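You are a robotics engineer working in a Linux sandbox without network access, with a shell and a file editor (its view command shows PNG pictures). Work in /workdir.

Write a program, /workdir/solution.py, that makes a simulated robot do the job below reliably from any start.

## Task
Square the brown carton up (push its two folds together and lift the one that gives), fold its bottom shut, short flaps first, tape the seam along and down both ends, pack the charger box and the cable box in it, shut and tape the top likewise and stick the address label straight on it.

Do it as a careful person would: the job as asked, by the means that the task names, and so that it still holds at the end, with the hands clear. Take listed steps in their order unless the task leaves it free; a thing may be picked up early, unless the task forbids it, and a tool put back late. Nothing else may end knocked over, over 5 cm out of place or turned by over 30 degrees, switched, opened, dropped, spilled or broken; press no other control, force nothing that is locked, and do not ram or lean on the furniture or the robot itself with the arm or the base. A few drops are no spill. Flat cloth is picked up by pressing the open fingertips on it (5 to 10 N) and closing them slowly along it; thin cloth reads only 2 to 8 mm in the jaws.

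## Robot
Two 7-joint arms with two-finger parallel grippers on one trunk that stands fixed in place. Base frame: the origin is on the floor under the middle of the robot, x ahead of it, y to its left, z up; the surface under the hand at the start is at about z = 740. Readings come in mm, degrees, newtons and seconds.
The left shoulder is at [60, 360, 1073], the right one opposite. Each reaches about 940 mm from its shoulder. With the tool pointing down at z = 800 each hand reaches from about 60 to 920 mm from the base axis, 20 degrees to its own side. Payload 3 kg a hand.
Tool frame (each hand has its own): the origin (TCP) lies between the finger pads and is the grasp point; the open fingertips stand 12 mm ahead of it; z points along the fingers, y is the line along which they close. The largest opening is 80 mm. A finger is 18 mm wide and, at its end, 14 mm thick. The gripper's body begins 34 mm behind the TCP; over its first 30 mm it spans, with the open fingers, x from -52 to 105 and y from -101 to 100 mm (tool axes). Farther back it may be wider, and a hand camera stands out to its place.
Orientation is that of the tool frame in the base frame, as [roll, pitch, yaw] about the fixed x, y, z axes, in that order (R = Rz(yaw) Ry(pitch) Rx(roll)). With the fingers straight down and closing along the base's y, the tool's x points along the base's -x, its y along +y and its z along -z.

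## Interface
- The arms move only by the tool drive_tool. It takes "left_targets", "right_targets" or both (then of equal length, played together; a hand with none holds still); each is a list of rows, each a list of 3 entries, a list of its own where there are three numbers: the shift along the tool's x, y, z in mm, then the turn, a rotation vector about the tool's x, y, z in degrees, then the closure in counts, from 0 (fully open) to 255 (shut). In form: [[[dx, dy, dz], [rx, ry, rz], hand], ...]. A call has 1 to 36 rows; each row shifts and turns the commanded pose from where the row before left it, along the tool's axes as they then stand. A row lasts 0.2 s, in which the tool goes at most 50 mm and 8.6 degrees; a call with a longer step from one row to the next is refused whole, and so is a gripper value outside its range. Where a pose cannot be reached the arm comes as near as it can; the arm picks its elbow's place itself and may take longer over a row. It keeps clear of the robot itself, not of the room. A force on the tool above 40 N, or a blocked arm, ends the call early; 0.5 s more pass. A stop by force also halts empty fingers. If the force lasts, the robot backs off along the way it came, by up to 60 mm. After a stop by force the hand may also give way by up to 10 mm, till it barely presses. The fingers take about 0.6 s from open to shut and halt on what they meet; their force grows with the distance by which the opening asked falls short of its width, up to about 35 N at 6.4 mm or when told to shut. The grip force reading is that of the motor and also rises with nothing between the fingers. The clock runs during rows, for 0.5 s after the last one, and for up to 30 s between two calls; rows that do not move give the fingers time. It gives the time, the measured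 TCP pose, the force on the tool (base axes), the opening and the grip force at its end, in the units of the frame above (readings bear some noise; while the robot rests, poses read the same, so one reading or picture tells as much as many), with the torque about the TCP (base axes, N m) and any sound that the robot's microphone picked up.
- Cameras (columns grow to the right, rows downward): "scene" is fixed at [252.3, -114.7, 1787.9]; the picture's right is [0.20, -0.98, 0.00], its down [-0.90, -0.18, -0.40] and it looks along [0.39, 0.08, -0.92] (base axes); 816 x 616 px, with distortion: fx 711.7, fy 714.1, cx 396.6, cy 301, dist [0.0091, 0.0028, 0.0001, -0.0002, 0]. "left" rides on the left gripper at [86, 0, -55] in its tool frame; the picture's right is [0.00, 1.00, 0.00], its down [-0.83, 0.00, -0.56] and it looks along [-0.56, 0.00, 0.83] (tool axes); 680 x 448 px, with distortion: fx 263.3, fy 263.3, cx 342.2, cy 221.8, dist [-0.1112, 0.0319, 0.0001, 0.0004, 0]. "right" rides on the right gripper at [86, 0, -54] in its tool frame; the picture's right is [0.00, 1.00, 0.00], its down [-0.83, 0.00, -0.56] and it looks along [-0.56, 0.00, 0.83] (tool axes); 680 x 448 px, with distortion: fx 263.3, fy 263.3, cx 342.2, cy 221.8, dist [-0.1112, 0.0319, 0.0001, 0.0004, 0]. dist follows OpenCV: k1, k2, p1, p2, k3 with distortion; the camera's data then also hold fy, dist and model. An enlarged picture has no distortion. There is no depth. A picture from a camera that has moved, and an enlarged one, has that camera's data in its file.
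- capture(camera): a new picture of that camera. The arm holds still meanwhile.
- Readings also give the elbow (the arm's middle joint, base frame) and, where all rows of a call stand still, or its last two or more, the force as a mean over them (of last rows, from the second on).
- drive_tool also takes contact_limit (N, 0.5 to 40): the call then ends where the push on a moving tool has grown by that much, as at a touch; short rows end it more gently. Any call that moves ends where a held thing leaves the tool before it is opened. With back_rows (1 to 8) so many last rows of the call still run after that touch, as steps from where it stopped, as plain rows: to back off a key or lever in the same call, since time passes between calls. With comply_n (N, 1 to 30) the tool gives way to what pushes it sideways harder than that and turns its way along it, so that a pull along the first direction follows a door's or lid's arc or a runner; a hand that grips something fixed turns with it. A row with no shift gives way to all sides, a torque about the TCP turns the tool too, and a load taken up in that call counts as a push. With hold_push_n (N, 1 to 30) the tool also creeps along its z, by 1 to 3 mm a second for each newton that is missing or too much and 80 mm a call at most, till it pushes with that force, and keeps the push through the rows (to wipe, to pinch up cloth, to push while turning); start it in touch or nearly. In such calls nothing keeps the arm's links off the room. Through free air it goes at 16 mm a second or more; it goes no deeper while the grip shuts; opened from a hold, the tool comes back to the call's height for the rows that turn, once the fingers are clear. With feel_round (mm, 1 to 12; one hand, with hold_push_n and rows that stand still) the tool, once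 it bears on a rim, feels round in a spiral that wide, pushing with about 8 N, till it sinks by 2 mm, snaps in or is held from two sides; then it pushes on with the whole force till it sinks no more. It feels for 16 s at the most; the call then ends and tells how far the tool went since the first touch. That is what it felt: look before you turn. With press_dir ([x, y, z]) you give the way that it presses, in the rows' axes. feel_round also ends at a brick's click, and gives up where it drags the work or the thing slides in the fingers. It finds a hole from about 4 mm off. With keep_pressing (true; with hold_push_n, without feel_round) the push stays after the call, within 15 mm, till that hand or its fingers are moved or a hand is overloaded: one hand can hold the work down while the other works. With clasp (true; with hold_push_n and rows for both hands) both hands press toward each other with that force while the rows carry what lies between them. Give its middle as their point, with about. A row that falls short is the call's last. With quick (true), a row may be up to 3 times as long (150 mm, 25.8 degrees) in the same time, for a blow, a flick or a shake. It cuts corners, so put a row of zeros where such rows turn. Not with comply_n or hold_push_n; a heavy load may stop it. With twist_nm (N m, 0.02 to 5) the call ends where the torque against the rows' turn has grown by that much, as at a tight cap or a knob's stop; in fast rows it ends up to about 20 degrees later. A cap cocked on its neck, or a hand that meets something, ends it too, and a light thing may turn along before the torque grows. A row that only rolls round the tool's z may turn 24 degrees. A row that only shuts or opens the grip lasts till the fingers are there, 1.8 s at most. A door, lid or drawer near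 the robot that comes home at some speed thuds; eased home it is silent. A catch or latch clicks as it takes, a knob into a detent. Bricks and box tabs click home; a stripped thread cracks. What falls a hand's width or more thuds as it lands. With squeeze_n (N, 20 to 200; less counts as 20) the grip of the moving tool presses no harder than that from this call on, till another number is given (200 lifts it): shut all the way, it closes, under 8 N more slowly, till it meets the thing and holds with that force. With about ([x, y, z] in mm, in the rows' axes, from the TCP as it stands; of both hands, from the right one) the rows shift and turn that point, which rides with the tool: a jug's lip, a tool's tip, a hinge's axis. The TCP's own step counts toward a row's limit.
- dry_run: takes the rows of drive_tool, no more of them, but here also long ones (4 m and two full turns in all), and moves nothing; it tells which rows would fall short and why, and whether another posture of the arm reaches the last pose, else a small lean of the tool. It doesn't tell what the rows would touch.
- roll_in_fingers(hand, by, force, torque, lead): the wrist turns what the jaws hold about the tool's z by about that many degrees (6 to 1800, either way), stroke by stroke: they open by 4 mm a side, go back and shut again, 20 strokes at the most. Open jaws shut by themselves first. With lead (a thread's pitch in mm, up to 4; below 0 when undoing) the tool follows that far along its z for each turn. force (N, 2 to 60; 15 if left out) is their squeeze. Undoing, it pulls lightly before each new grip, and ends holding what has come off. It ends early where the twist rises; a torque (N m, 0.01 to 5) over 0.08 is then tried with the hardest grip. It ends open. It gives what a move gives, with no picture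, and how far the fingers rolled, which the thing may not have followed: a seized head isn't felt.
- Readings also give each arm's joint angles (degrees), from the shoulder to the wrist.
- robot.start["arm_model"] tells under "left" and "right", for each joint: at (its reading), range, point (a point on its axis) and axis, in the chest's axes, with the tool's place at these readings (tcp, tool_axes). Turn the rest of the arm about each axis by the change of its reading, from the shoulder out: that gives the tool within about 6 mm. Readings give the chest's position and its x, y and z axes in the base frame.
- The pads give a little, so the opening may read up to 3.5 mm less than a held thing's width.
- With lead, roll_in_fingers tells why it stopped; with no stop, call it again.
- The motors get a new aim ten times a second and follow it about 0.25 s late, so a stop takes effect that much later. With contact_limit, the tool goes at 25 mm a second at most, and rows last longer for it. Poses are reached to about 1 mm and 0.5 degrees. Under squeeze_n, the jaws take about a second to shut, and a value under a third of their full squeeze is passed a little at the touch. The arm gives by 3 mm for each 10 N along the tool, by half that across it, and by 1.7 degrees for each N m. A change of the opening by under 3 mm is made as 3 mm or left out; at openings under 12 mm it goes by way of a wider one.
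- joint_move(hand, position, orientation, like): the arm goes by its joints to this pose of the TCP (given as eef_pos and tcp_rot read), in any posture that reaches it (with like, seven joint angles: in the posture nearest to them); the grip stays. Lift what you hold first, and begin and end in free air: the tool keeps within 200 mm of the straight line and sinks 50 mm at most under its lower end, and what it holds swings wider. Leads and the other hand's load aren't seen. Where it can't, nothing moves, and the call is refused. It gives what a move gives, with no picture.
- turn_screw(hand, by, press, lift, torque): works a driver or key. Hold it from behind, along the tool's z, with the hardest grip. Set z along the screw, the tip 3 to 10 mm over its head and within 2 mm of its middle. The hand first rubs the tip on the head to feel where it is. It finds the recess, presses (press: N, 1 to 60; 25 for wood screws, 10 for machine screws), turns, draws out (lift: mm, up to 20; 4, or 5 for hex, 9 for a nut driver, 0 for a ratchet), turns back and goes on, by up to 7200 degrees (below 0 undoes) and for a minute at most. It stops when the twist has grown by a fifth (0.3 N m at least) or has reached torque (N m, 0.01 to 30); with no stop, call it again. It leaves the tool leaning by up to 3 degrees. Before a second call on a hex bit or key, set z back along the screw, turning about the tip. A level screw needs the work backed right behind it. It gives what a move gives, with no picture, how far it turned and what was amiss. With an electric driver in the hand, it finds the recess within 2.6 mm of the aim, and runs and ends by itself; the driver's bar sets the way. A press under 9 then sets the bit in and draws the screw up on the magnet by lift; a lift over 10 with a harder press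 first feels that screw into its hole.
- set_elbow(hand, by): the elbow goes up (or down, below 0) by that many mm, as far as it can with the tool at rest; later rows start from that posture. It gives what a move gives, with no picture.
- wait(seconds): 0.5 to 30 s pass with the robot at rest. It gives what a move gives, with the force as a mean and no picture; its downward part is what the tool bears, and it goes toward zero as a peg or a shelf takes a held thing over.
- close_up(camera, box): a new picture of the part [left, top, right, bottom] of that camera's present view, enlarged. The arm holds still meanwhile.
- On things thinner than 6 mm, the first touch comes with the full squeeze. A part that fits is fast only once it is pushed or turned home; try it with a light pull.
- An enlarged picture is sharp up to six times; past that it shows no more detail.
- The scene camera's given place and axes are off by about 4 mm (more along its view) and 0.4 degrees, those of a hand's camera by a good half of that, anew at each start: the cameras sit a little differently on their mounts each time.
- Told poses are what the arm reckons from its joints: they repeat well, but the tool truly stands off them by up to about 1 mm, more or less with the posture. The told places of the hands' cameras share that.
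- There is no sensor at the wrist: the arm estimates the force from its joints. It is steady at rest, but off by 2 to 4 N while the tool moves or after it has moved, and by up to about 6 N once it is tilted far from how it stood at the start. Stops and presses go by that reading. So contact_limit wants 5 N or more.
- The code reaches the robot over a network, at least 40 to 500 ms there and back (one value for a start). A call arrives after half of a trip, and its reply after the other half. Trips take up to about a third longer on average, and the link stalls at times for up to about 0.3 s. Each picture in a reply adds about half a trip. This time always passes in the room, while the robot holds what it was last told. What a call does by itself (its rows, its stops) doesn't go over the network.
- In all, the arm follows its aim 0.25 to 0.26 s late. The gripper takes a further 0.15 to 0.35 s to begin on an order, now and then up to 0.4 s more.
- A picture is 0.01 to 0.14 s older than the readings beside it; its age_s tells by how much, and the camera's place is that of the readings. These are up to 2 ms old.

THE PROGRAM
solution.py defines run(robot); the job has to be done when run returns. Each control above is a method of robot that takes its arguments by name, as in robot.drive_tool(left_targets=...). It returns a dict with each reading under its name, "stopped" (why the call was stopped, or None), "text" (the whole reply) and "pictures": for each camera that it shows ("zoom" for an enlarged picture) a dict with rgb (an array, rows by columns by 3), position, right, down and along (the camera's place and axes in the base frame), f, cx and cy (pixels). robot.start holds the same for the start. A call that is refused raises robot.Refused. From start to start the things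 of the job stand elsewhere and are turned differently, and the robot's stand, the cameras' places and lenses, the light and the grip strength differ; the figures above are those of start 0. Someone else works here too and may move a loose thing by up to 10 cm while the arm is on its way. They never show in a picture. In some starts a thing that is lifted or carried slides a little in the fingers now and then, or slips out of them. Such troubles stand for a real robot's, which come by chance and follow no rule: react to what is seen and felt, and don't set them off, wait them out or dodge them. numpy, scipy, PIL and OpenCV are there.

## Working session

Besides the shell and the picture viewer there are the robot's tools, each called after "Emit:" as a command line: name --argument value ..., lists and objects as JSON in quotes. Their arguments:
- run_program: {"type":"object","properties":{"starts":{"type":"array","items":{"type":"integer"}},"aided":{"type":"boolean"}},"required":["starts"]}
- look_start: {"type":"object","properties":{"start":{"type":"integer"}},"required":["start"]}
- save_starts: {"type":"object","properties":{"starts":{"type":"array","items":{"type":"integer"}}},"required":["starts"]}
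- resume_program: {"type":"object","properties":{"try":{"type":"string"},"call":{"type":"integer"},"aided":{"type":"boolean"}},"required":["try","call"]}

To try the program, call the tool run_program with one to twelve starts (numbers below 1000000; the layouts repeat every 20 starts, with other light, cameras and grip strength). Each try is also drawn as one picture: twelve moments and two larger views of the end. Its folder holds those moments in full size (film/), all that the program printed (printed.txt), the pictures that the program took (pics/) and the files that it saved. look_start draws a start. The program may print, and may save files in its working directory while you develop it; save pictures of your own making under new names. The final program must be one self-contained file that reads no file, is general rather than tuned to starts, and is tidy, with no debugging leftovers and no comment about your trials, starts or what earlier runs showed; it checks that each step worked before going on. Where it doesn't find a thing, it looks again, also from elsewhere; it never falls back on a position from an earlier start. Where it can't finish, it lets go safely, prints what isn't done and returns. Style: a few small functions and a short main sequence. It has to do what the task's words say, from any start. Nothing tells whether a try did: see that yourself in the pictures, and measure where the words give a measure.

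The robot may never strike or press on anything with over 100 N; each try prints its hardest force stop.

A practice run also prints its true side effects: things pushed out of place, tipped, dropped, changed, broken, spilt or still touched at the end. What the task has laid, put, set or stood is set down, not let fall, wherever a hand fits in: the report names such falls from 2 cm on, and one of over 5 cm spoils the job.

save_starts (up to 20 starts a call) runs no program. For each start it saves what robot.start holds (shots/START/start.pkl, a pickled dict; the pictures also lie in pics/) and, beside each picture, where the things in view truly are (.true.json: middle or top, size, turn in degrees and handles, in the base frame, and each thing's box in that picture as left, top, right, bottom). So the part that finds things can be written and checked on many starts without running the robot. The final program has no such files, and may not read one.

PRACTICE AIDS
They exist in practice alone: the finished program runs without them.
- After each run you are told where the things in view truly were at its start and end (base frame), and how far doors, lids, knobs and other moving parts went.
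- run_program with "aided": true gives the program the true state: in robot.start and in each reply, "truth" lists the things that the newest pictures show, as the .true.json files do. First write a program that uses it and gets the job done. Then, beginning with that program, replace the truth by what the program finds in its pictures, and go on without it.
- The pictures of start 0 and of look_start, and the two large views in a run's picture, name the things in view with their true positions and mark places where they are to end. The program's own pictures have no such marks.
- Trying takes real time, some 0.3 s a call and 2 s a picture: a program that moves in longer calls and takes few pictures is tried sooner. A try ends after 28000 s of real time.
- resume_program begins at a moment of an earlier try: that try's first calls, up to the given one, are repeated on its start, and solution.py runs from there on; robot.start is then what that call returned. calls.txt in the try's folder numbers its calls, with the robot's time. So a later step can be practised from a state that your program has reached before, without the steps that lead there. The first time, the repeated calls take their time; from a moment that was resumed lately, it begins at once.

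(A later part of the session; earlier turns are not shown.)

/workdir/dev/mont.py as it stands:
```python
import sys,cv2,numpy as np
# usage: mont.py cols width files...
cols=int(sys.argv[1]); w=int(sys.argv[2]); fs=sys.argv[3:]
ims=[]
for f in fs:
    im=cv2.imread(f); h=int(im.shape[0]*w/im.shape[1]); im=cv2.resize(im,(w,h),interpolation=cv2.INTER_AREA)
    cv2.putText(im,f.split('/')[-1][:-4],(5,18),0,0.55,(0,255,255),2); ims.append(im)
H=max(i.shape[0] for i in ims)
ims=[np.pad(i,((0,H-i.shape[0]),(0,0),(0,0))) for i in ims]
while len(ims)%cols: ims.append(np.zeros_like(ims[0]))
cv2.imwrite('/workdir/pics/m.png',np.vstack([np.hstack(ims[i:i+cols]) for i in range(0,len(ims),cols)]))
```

```bash
cd /workdir; for s in 0 1; do sed -n '/^== 7/,/^== 10/p' runs/045_start$s/log.txt | cut -c1-135 | grep -v -e put_gun -e look: ; done; tail -4 runs/045_start0/log.txt | cut -c1-300; tail -8 runs/045_start2/log.txt | cut -c1-300
```

```text
== 7 folding the long bottom flaps @94
#95 t228 fold_long_flaps:705 L[462,101,1043] F[1,-1,-2] T[-0.1,0.1,-0.2] o0 R[498,-199,1044] F[-2,1,-2] T[-0.1,-0.3,0.1] o0
#96 t230 fold_long_flaps:706 L[462,101,944] F[1,-1,-1] T[0.1,0.1,-0.1] o0 R[498,-198,944] F[-1,0,1] T[0.1,-0.2,0.1] o0
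#97 t234 fold_long_flaps:707 L[477,-24,928] F[2,1,7] T[0.0,0.0,-0.2] o0 R[486,-87,930] F[-1,0,8] T[-0.1,-0.1,0.2] o0
#98 t236 fold_long_flaps:708 L[481,-52,927] F[2,2,22] T[-0.2,0.1,-0.3] o0 R[485,-87,928] F[-2,0,6] T[-0.1,-0.2,0.1] o0
#99 t239 fold_long_flaps:710 R[497,-190,1058] F[-3,0,1] T[0.1,-0.3,0.0] o0
#100 t242 fold_long_flaps:711 R[430,-378,1120] F[-1,2,0] T[-0.0,-0.2,0.0] o0
== 8 taking the tape gun @100
#103 t246 pick_gun:722 R[534,-451,857] F[-2,1,0] T[-0.1,-0.4,0.1] o70
#104 t248 pick_gun:723 R[534,-451,767] F[-2,-1,1] T[0.1,-0.3,0.2] o70
#105 t251 pick_gun:724 R[533,-451,766] F[-2,0,1] T[0.0,-0.1,0.2] o22
#106 t254 pick_gun:727 R[538,-445,1026] F[-2,-1,-6] T[0.0,-0.0,0.2] o22
== 9 taping the bottom @106
#107 t259 lay_tape:761 R[778,-184,1156] F[-4,-3,-3] T[0.2,-0.0,-0.2] o22
#108 t262 lay_tape:762 R[756,-16,1034] F[-2,-1,-4] T[0.2,0.1,0.1] o22
#109 t264 lay_tape:763 R[729,-20,1039] F[4,0,-5] T[0.5,-1.0,0.0] o22 heard: rip
#110 t266 lay_tape:764 R[729,-20,1088] F[1,-2,-5] T[0.4,-0.8,-0.2] o22 heard: rip
#111 t268 lay_tape:765 R[728,-19,1093] F[0,-1,2] T[0.0,-0.4,-0.2] o22 heard: rip
#112 t270 lay_tape:767 R[679,-25,1106] F[12,0,21] T[0.4,-1.4,0.2] o26
#113 t273 lay_tape:768 L[519,12,927] F[2,0,24] T[-0.1,0.2,-0.3] o0
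#114 t281 lay_tape:770 R[450,-50,1066] F[-2,-3,-4] T[0.4,0.3,-0.1] o22 heard: snap
#115 t282 lay_tape:770 R[445,-51,1062] F[0,-2,-1] T[-0.0,0.2,0.1] o22
#116 t286 lay_tape:771 R[292,-69,1056] F[-1,-1,4] T[0.1,-1.0,-0.1] o22 heard: rip, rip
#117 t288 lay_tape:772 R[294,-69,1050] F[-3,-2,0] T[0.1,-0.4,-0.2] o23 heard: rip, rip
#118 t290 lay_tape:774 R[293,-68,1009] F[-5,-1,11] T[0.0,-1.8,-0.2] o28 heard: rip
#119 t292 lay_tape:775 R[348,-62,1048] F[-5,-1,13] T[0.4,-2.1,-0.1] o31 heard: rip
#120 t295 lay_tape:776 R[345,-63,1167] F[-3,-2,-4] T[0.2,0.2,-0.1] o22 heard: rip
#121 t297 lay_tape:777 R[523,-243,1176] F[-3,-2,-5] T[0.3,0.1,-0.1] o22 heard: snap
#122 t299 tape_seam:785 L[506,119,1078] F[1,-1,1] T[0.0,-0.0,-0.2] o0
#128 t316 tape_seam:787 L[429,329,1119] F[2,-2,-2] T[0.2,0.1,-0.0] o0
== 10 turning the carton over @128
== 7 folding the long bottom flaps @94
#95 t227 fold_long_flaps:705 L[459,106,1038] F[-1,0,0] T[-0.0,-0.1,-0.0] o0 R[500,-201,1040] F[0,-1,1] T[-0.0,-0.0,0.1] o0
#96 t229 fold_long_flaps:706 L[460,106,939] F[-1,0,1] T[-0.0,-0.0,0.2] o0 R[499,-201,941] F[0,0,1] T[0.1,0.0,0.0] o0
#97 t233 fold_long_flaps:707 L[476,-21,928] F[-2,4,9] T[-0.2,-0.3,0.2] o0 R[484,-87,929] F[-3,0,6] T[0.0,0.2,-0.5] o0
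#98 t235 fold_long_flaps:708 L[479,-49,928] F[-4,6,22] T[-0.5,-0.3,0.1] o0 R[484,-86,928] F[-2,0,8] T[0.1,0.2,-0.4] o0
#99 t237 fold_long_flaps:710 R[498,-191,1058] F[-3,1,-1] T[0.0,0.1,-0.6] o0
#100 t240 fold_long_flaps:711 R[430,-380,1120] F[0,0,0] T[0.2,-0.0,0.0] o0
== 8 taking the tape gun @100
#103 t245 pick_gun:722 R[600,-505,856] F[0,-1,0] T[0.1,0.0,-0.1] o70
#104 t247 pick_gun:723 R[600,-505,766] F[0,0,1] T[0.0,0.1,-0.0] o70
#105 t250 pick_gun:724 R[600,-505,766] F[1,0,1] T[0.0,0.3,-0.1] o22
#106 t253 pick_gun:727 R[540,-445,1026] F[-1,-2,-5] T[0.1,0.2,-0.0] o22
== 9 taping the bottom @106
#107 t259 lay_tape:761 R[779,-181,1156] F[-2,0,-4] T[-0.0,0.4,-0.7] o22
#108 t262 lay_tape:762 R[755,-12,1034] F[-2,0,-5] T[0.0,0.3,-0.7] o22
#109 t264 lay_tape:763 R[727,-17,1038] F[2,0,-3] T[0.0,-0.3,-0.8] o23
#110 t266 lay_tape:764 R[727,-16,1087] F[0,-1,-3] T[0.2,-0.0,-0.8] o23
#111 t268 lay_tape:765 R[726,-16,1093] F[1,0,0] T[0.2,0.1,-0.9] o22
#112 t270 lay_tape:767 R[677,-24,1092] F[3,1,-3] T[0.2,-0.5,-1.0] o28
#113 t273 lay_tape:768 L[517,14,928] F[-7,2,30] T[1.5,0.1,0.2] o0
#114 t281 lay_tape:770 R[450,-52,1067] F[1,0,0] T[0.1,-0.2,-1.1] o22
#115 t282 lay_tape:770 R[445,-53,1062] F[0,-1,0] T[0.2,-0.2,-1.1] o22
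#116 t287 lay_tape:771 R[291,-73,1053] F[-1,0,2] T[0.2,-0.2,-0.6] o23
#117 t289 lay_tape:772 R[294,-72,1049] F[-2,0,-1] T[0.1,0.0,-0.7] o24
#118 t291 lay_tape:774 R[293,-72,1007] F[-3,-1,4] T[0.2,-0.8,-0.8] o29
#119 t293 lay_tape:775 R[347,-65,1044] F[-4,-1,4] T[0.4,-0.7,-0.7] o32
#120 t296 lay_tape:776 R[345,-66,1166] F[-2,0,-4] T[0.1,0.4,-0.6] o22
#121 t298 lay_tape:777 R[525,-244,1175] F[-2,1,-4] T[-0.1,0.4,-0.8] o22
#122 t300 tape_seam:785 L[503,122,1076] F[-2,4,-2] T[-0.4,-0.4,0.1] o0
#128 t317 tape_seam:787 L[430,331,1118] F[0,-1,1] T[0.2,-0.1,0.1] o0
== 10 turning the carton over @128
#155 t378 swing:667 R[440,-159,884] F[-2,-1,0] T[0.2,-0.3,-0.1] o3
#156 t381 swing:671 R[610,-58,885] F[-2,1,-1] T[-0.1,-0.4,0.0] o3
#157 t384 swing:674 R[610,-57,885] F[-2,1,-1] T[-0.0,-0.4,0.0] o49
#158 t385 swing:676 R[628,-61,914] F[-2,0,-1] T[0.1,-0.3,0.0] o49 right hand out of reach, approached as far as the arm can: row 1 (row 1: joint 1 at its end (1 is at the shoulder); short by 3.0 mm and 0.0 degrees)
#72 t175 tip_over:574 L[508,87,877] F[4,0,-1] T[0.0,0.3,-0.2] o50 R[450,-163,876] F[2,1,-2] T[0.2,0.0,0.5] o50
#73 t177 tip_over:575 L[526,164,1048] F[4,2,-1] T[0.1,0.2,0.0] o50 R[433,-239,1047] F[2,0,-1] T[-0.0,0.0,0.4] o50
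#74 t182 tip_over:576 L[430,329,1120] F[-1,-1,-1] T[0.1,-0.2,0.0] o50 R[429,-379,1120] F[0,-1,0] T[0.1,0.2,0.0] o50
#75 t185 look:883 L[392,-32,1272] F[0,0,-1] T[0.1,0.0,0.1] o50
== 4 opening the long bottom flaps @76
#77 t192 spread_flaps:625 L[345,-7,1076] F[1,1,-2] T[0.1,-0.1,-0.1] o0 R[558,-52,1077] F[-1,0,0] T[0.0,0.0,0.1] o0
#78 t194 spread_flaps:626 L[407,-21,976] F[0,0,-2] T[0.1,-0.1,0.1] o0 R[498,-40,977] F[1,-1,0] T[-0.0,0.2,0.0] o0
#79 t196 spread_flaps:627 L[343,-8,939] F[-2,0,1] T[-0.1,-0.1,-0.1] o0 R[560,-52,959] F[1,0,0] T[0.1,0.2,-0.0] o0 left hand out of reach, approached as far as the arm can: row 9 (row 9: the arm would meet the other arm; short by 20.0 mm and 0.0 degrees)
```

```bash
cd /workdir; ls runs/045_start1/film runs/045_start0/film; python dev/mont.py 3 560 $(ls runs/045_start1/film/* | sed -n '9,11p') $(ls runs/045_start0/film/* | sed -n '8,10p')
```

```text
runs/045_start0/film:
00_0s.png
01_18s.png
02_40s.png
03_59s.png
04_81s.png
05_116s.png
06_143s.png
07_183s.png
08_218s.png
09_259s.png
10_325s.png
11_385s.png

runs/045_start1/film:
00_0s.png
01_21s.png
02_38s.png
03_61s.png
04_81s.png
05_101s.png
06_133s.png
07_161s.png
08_190s.png
09_241s.png
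10_289s.png
11_329s.png
```

View /workdir/pics/m.png

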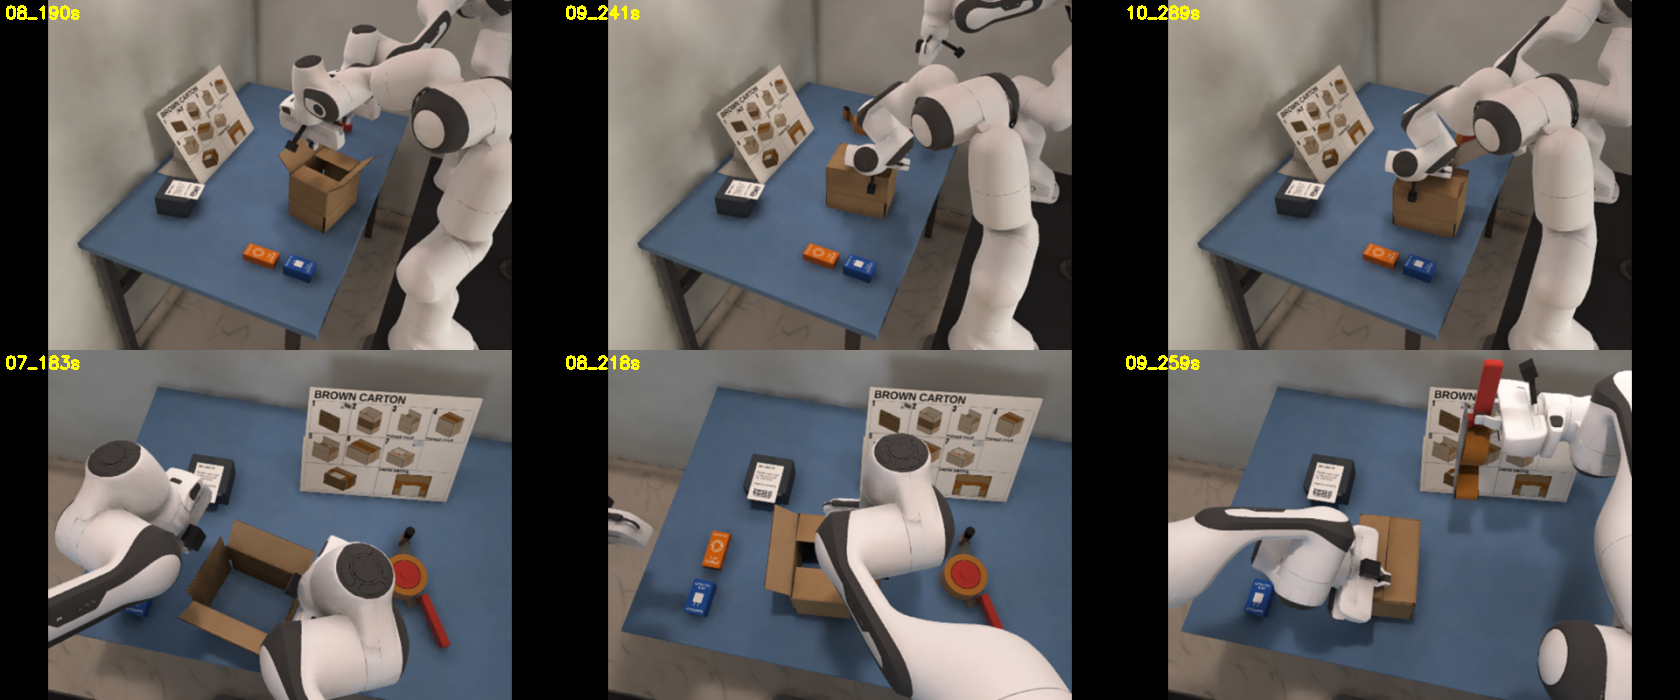

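```bash
cd /workdir/dev; ls; ls p; wc -l p/*
```

```text
aik.py
build.sh
col.py
e1.py
e2.py
e3.py
e4.py
e4_flaps.py
e4_tape.py
e5.py
ed.py
geo.py
gfit.py
kin.py
lay.py
lib.py
lib0.py
looks.py
mock.py
mont.py
p
res.sh
sq.py
st.py
t1.py
t2.py
tops.py
vshow.py
vtest.py
1_base.py
2_see.py
2_truth.py
3_steps.py
4_main.py
5_dev.py
6_peek.py
  203 p/1_base.py
  199 p/2_see.py
   58 p/2_truth.py
  433 p/3_steps.py
   36 p/4_main.py
   49 p/5_dev.py
    8 p/6_peek.py
  986 total
```

```bash
cd /workdir/dev; cat p/1_base.py
```

```text
"""Squares up, tapes, packs, shuts and labels the brown carton.

Lengths are in mm, angles in degrees, forces in N, all in the base frame.
A pose is a pair (position of the TCP, rotation matrix of the tool).
"""
import itertools

import cv2
import numpy as np
from scipy.optimize import minimize
from scipy.spatial.transform import Rotation

X, Y, Z = np.eye(3)
HANDS = {'left': 1, 'right': -1}
TABLE = 740.0
DOWN = np.diag([-1.0, 1.0, -1.0])
HOME = {'left': np.array([430.0, 330.0, 1120.0]), 'right': np.array([430.0, -380.0, 1120.0])}

# The carton: half its inner length and width, its card, its flaps, and how far the
# hinges of the long and the short flaps lie from the middle of the walls.
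HALF_LENGTH, HALF_WIDTH, CARD, FLAP = 100.0, 70.0, 3.0, 71.0
LONG_HINGE, SHORT_HINGE = 50.5, 47.0
BOTTOM_UP, TOP_UP = LONG_HINGE + FLAP - 0.7, LONG_HINGE + CARD  # height of the walls' middle
BOXES = {'charger': (85.0, 52.0, 36.0), 'cable': (100.0, 48.0, 26.0)}
GUN_GRIP = np.array([-50.0, -16.0, 27.0])  # in the frame of the lying gun
CAMERA = np.array([86.0, 0.0, -55.0])  # in the tool frame
ROLLER, ROLLER_RADIUS = np.array([-192.0, -35.5, 0.0]), 11.0  # in the tool frame
LABEL_LENGTH, LABEL_WIDTH, LABEL_TAB, FEEDER_HEIGHT = 114.0, 76.0, 37.0, 75.0


class Hitch(Exception):
    """A step did not go as it should."""


# ---------------------------------------------------------------- geometry

def sin(angle):
    return np.sin(np.radians(angle))


def cos(angle):
    return np.cos(np.radians(angle))


def wrap(angle, period=360):
    return (angle + period / 2) % period - period / 2


def heading(angle):
    return np.array([cos(angle), sin(angle), 0.0])


def spin(axis, angle):
    return Rotation.from_rotvec(np.asarray(axis) * angle, degrees=True).as_matrix()


def turn_between(start, end):
    return Rotation.from_matrix(start.T @ end).as_rotvec(degrees=True)


def tool_pose(point, fingers, camera, at=(0, 0, 0)):
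    """The pose with the tool's z and x along the given ways and its point `at` on `point`."""
    side = np.cross(fingers, camera)
    side /= np.linalg.norm(side)
    axes = np.column_stack([np.cross(side, fingers), side, fingers])
    return point - axes @ at, axes


def shifted(pose, by):
    return pose[0] + by, pose[1]


def reach(hand, point):
    """How far a point lies from a shoulder, seen from above."""
    return np.hypot(point[0] - 60, point[1] - 360 * HANDS[hand])


def lean_and_roll(hand, axes):
    """Splits a tool's turn from DOWN into a lean and a roll (camera inward is positive)."""
    across = np.cross(-Z, axes[:, 2])
    size = np.linalg.norm(across)
    lean = across / max(size, 1e-9) * np.degrees(np.arctan2(size, -axes[2, 2]))
    camera = spin(lean, -1) @ axes[:, 0]
    return lean, np.degrees(np.arctan2(-HANDS[hand] * camera[1], -camera[0]))


class Place:
    """Where a thing stands on the table: u is its long way, v points to the left of that."""

    def __init__(self, x, y, yaw, *shape):
        self.x, self.y, self.yaw, self.shape = x, y, yaw, shape
        self.u, self.v = heading(yaw), heading(yaw + 90)

    def at(self, along=0.0, across=0.0, up=0.0):
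        return np.array([self.x, self.y, TABLE + up]) + along * self.u + across * self.v

    def distance(self, other):
        return np.hypot(self.x - other.x, self.y - other.y)

    def shaped(self, *shape):
        return Place(self.x, self.y, self.yaw, *shape)

    def facing(self, yaw):
        """The same place of a thing with like ends, with u the way that is nearer to yaw."""
        return Place(self.x, self.y, yaw + wrap(self.yaw - yaw, 180), *self.shape)


# Where the work is done: in easy reach of both arms, in front of the things at the back.
FLAT_STATION = Place(468, -110, -100)
FLAP_STATION = Place(505, -40, 80)
TAPE_STATION = Place(535, -40, 8)
LABEL_STATION = Place(490, -130, 0)
GUN_STATION = Place(590, -430, 0)
PARKING = (Place(420, 262, 180), Place(545, 262, 180))
HOLD = -55.0  # where along the seam the left hand holds the flaps down
LEAD, TRAIL = 107.0, 35.0  # the gun's tilt with the roller ahead of the hand, and behind it
ASIDE = 20.0  # how far to the side of the seam the label's middle goes


# ---------------------------------------------------------------- arms

class Arms:
    """Drives both hands along poses and keeps the last readings."""

    def __init__(self, robot):
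        self.robot, self.reply, self.heard = robot, robot.start, ''
        self.aim = {hand: self.pose(hand) for hand in HANDS}
        self.gap = {hand: 80.0 for hand in HANDS}
        self.camera_offset = {hand: np.zeros(3) for hand in HANDS}

    def pose(self, hand):
        axes = Rotation.from_euler('xyz', self.reply[hand + '_tcp_rot'], degrees=True)
        return np.array(self.reply[hand + '_eef_pos']), axes.as_matrix()

    def opening(self, hand):
        return self.reply[hand + '_opening']

    def move(self, step=45.0, turn=8.0, rest=0, gap=None, touch=None, **paths):
        """Goes through a pose or a list of poses for each hand named, the hands in step."""
        paths = {hand: [self.aim[hand]] + (path if isinstance(path, list) else [path])
                 for hand, path in paths.items()}
        rows = {hand: [] for hand in paths}
        for leg in range(1, max(map(len, paths.values()))):
            ends = {hand: (path + path[-1:] * leg)[leg - 1:leg + 1] for hand, path in paths.items()}
            count = int(np.ceil(max(max(np.linalg.norm(b[0] - a[0]) / step,
                                        np.linalg.norm(turn_between(a[1], b[1])) / turn, 0.5)
                                    for a, b in ends.values())))
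            for hand, (a, b) in ends.items():
                rows[hand] += [(a[0] + (b[0] - a[0]) * part, a[1] @ spin(turn_between(a[1], b[1]), part))
                               for part in np.arange(1, count + 1) / count]
        for hand in rows:
            rows[hand] += rows[hand][-1:] * rest
            self.gap[hand] = self.gap[hand] if gap is None else gap
        self.heard = ''
        for first in range(0, len(rows[hand]), 36):
            if self.drive({hand: poses[first:first + 36] for hand, poses in rows.items()}, touch):
                return True
        return False

    def drive(self, rows, touch):
        """One call of drive_tool. Tells whether it ended at the touch asked for."""
        order = {} if touch is None else {'contact_limit': touch}
        for hand, poses in rows.items():
            closure = int(round(255 * (1 - self.gap[hand] / 80)))
            order[hand + '_targets'] = [
                [(a[1].T @ (b[0] - a[0])).tolist(), turn_between(a[1], b[1]).tolist(), closure]
                for a, b in zip([self.aim[hand]] + poses, poses)]
        self.reply = self.robot.drive_tool(**order)
        self.aim.update({hand: poses[-1] for hand, poses in rows.items()})
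        lines = self.reply['text'].split('\n')
        self.heard += ' '.join(line for line in lines if line.startswith('heard'))
        trouble = self.reply['stopped'] or ' '.join(line for line in lines if 'short by' in line)
        if trouble:
            self.aim = {hand: self.pose(hand) for hand in HANDS}
            if touch is None or 'contact' not in trouble:
                raise Hitch(trouble)
        return bool(trouble)

    def fly(self, gap=None, step=45.0, **goals):
        """Goes through free air, each wrist rolling the way round that its joint allows."""
        ends, count = {}, 1
        for hand, (point, axes) in goals.items():
            lean, roll = lean_and_roll(hand, self.aim[hand][1])
            joint = self.reply[hand + '_joint angles'][6]
            start = np.r_[self.aim[hand][0], lean, joint + wrap(roll - joint)]
            lean, roll = lean_and_roll(hand, axes)
            way = np.r_[point, lean, wrap(roll + 55) - 55] - start
            ends[hand] = start, way
            count = max(count, np.linalg.norm(way[:3]) / step, np.linalg.norm(way[3:]) / 7.9)
        parts = np.linspace(0, 1, int(np.ceil(count)) + 1)[1:, None]
        self.move(gap=gap, **{
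            hand: [(s[:3], spin(s[3:6], 1) @ spin(Z, HANDS[hand] * s[6]) @ DOWN) for s in start + parts * way]
            for hand, (start, way) in ends.items()})

    def both(self, pairs, **how):
        """Moves through a list of (left pose, right pose)."""
        return self.move(left=[pair[0] for pair in pairs], right=[pair[1] for pair in pairs], **how)

    def jaws(self, hand, gap):
        self.move(gap=gap, rest=4, **{hand: self.aim[hand]})

    def home(self, *hands):
        self.fly(**{hand: (HOME[hand], DOWN) for hand in hands or HANDS})
```

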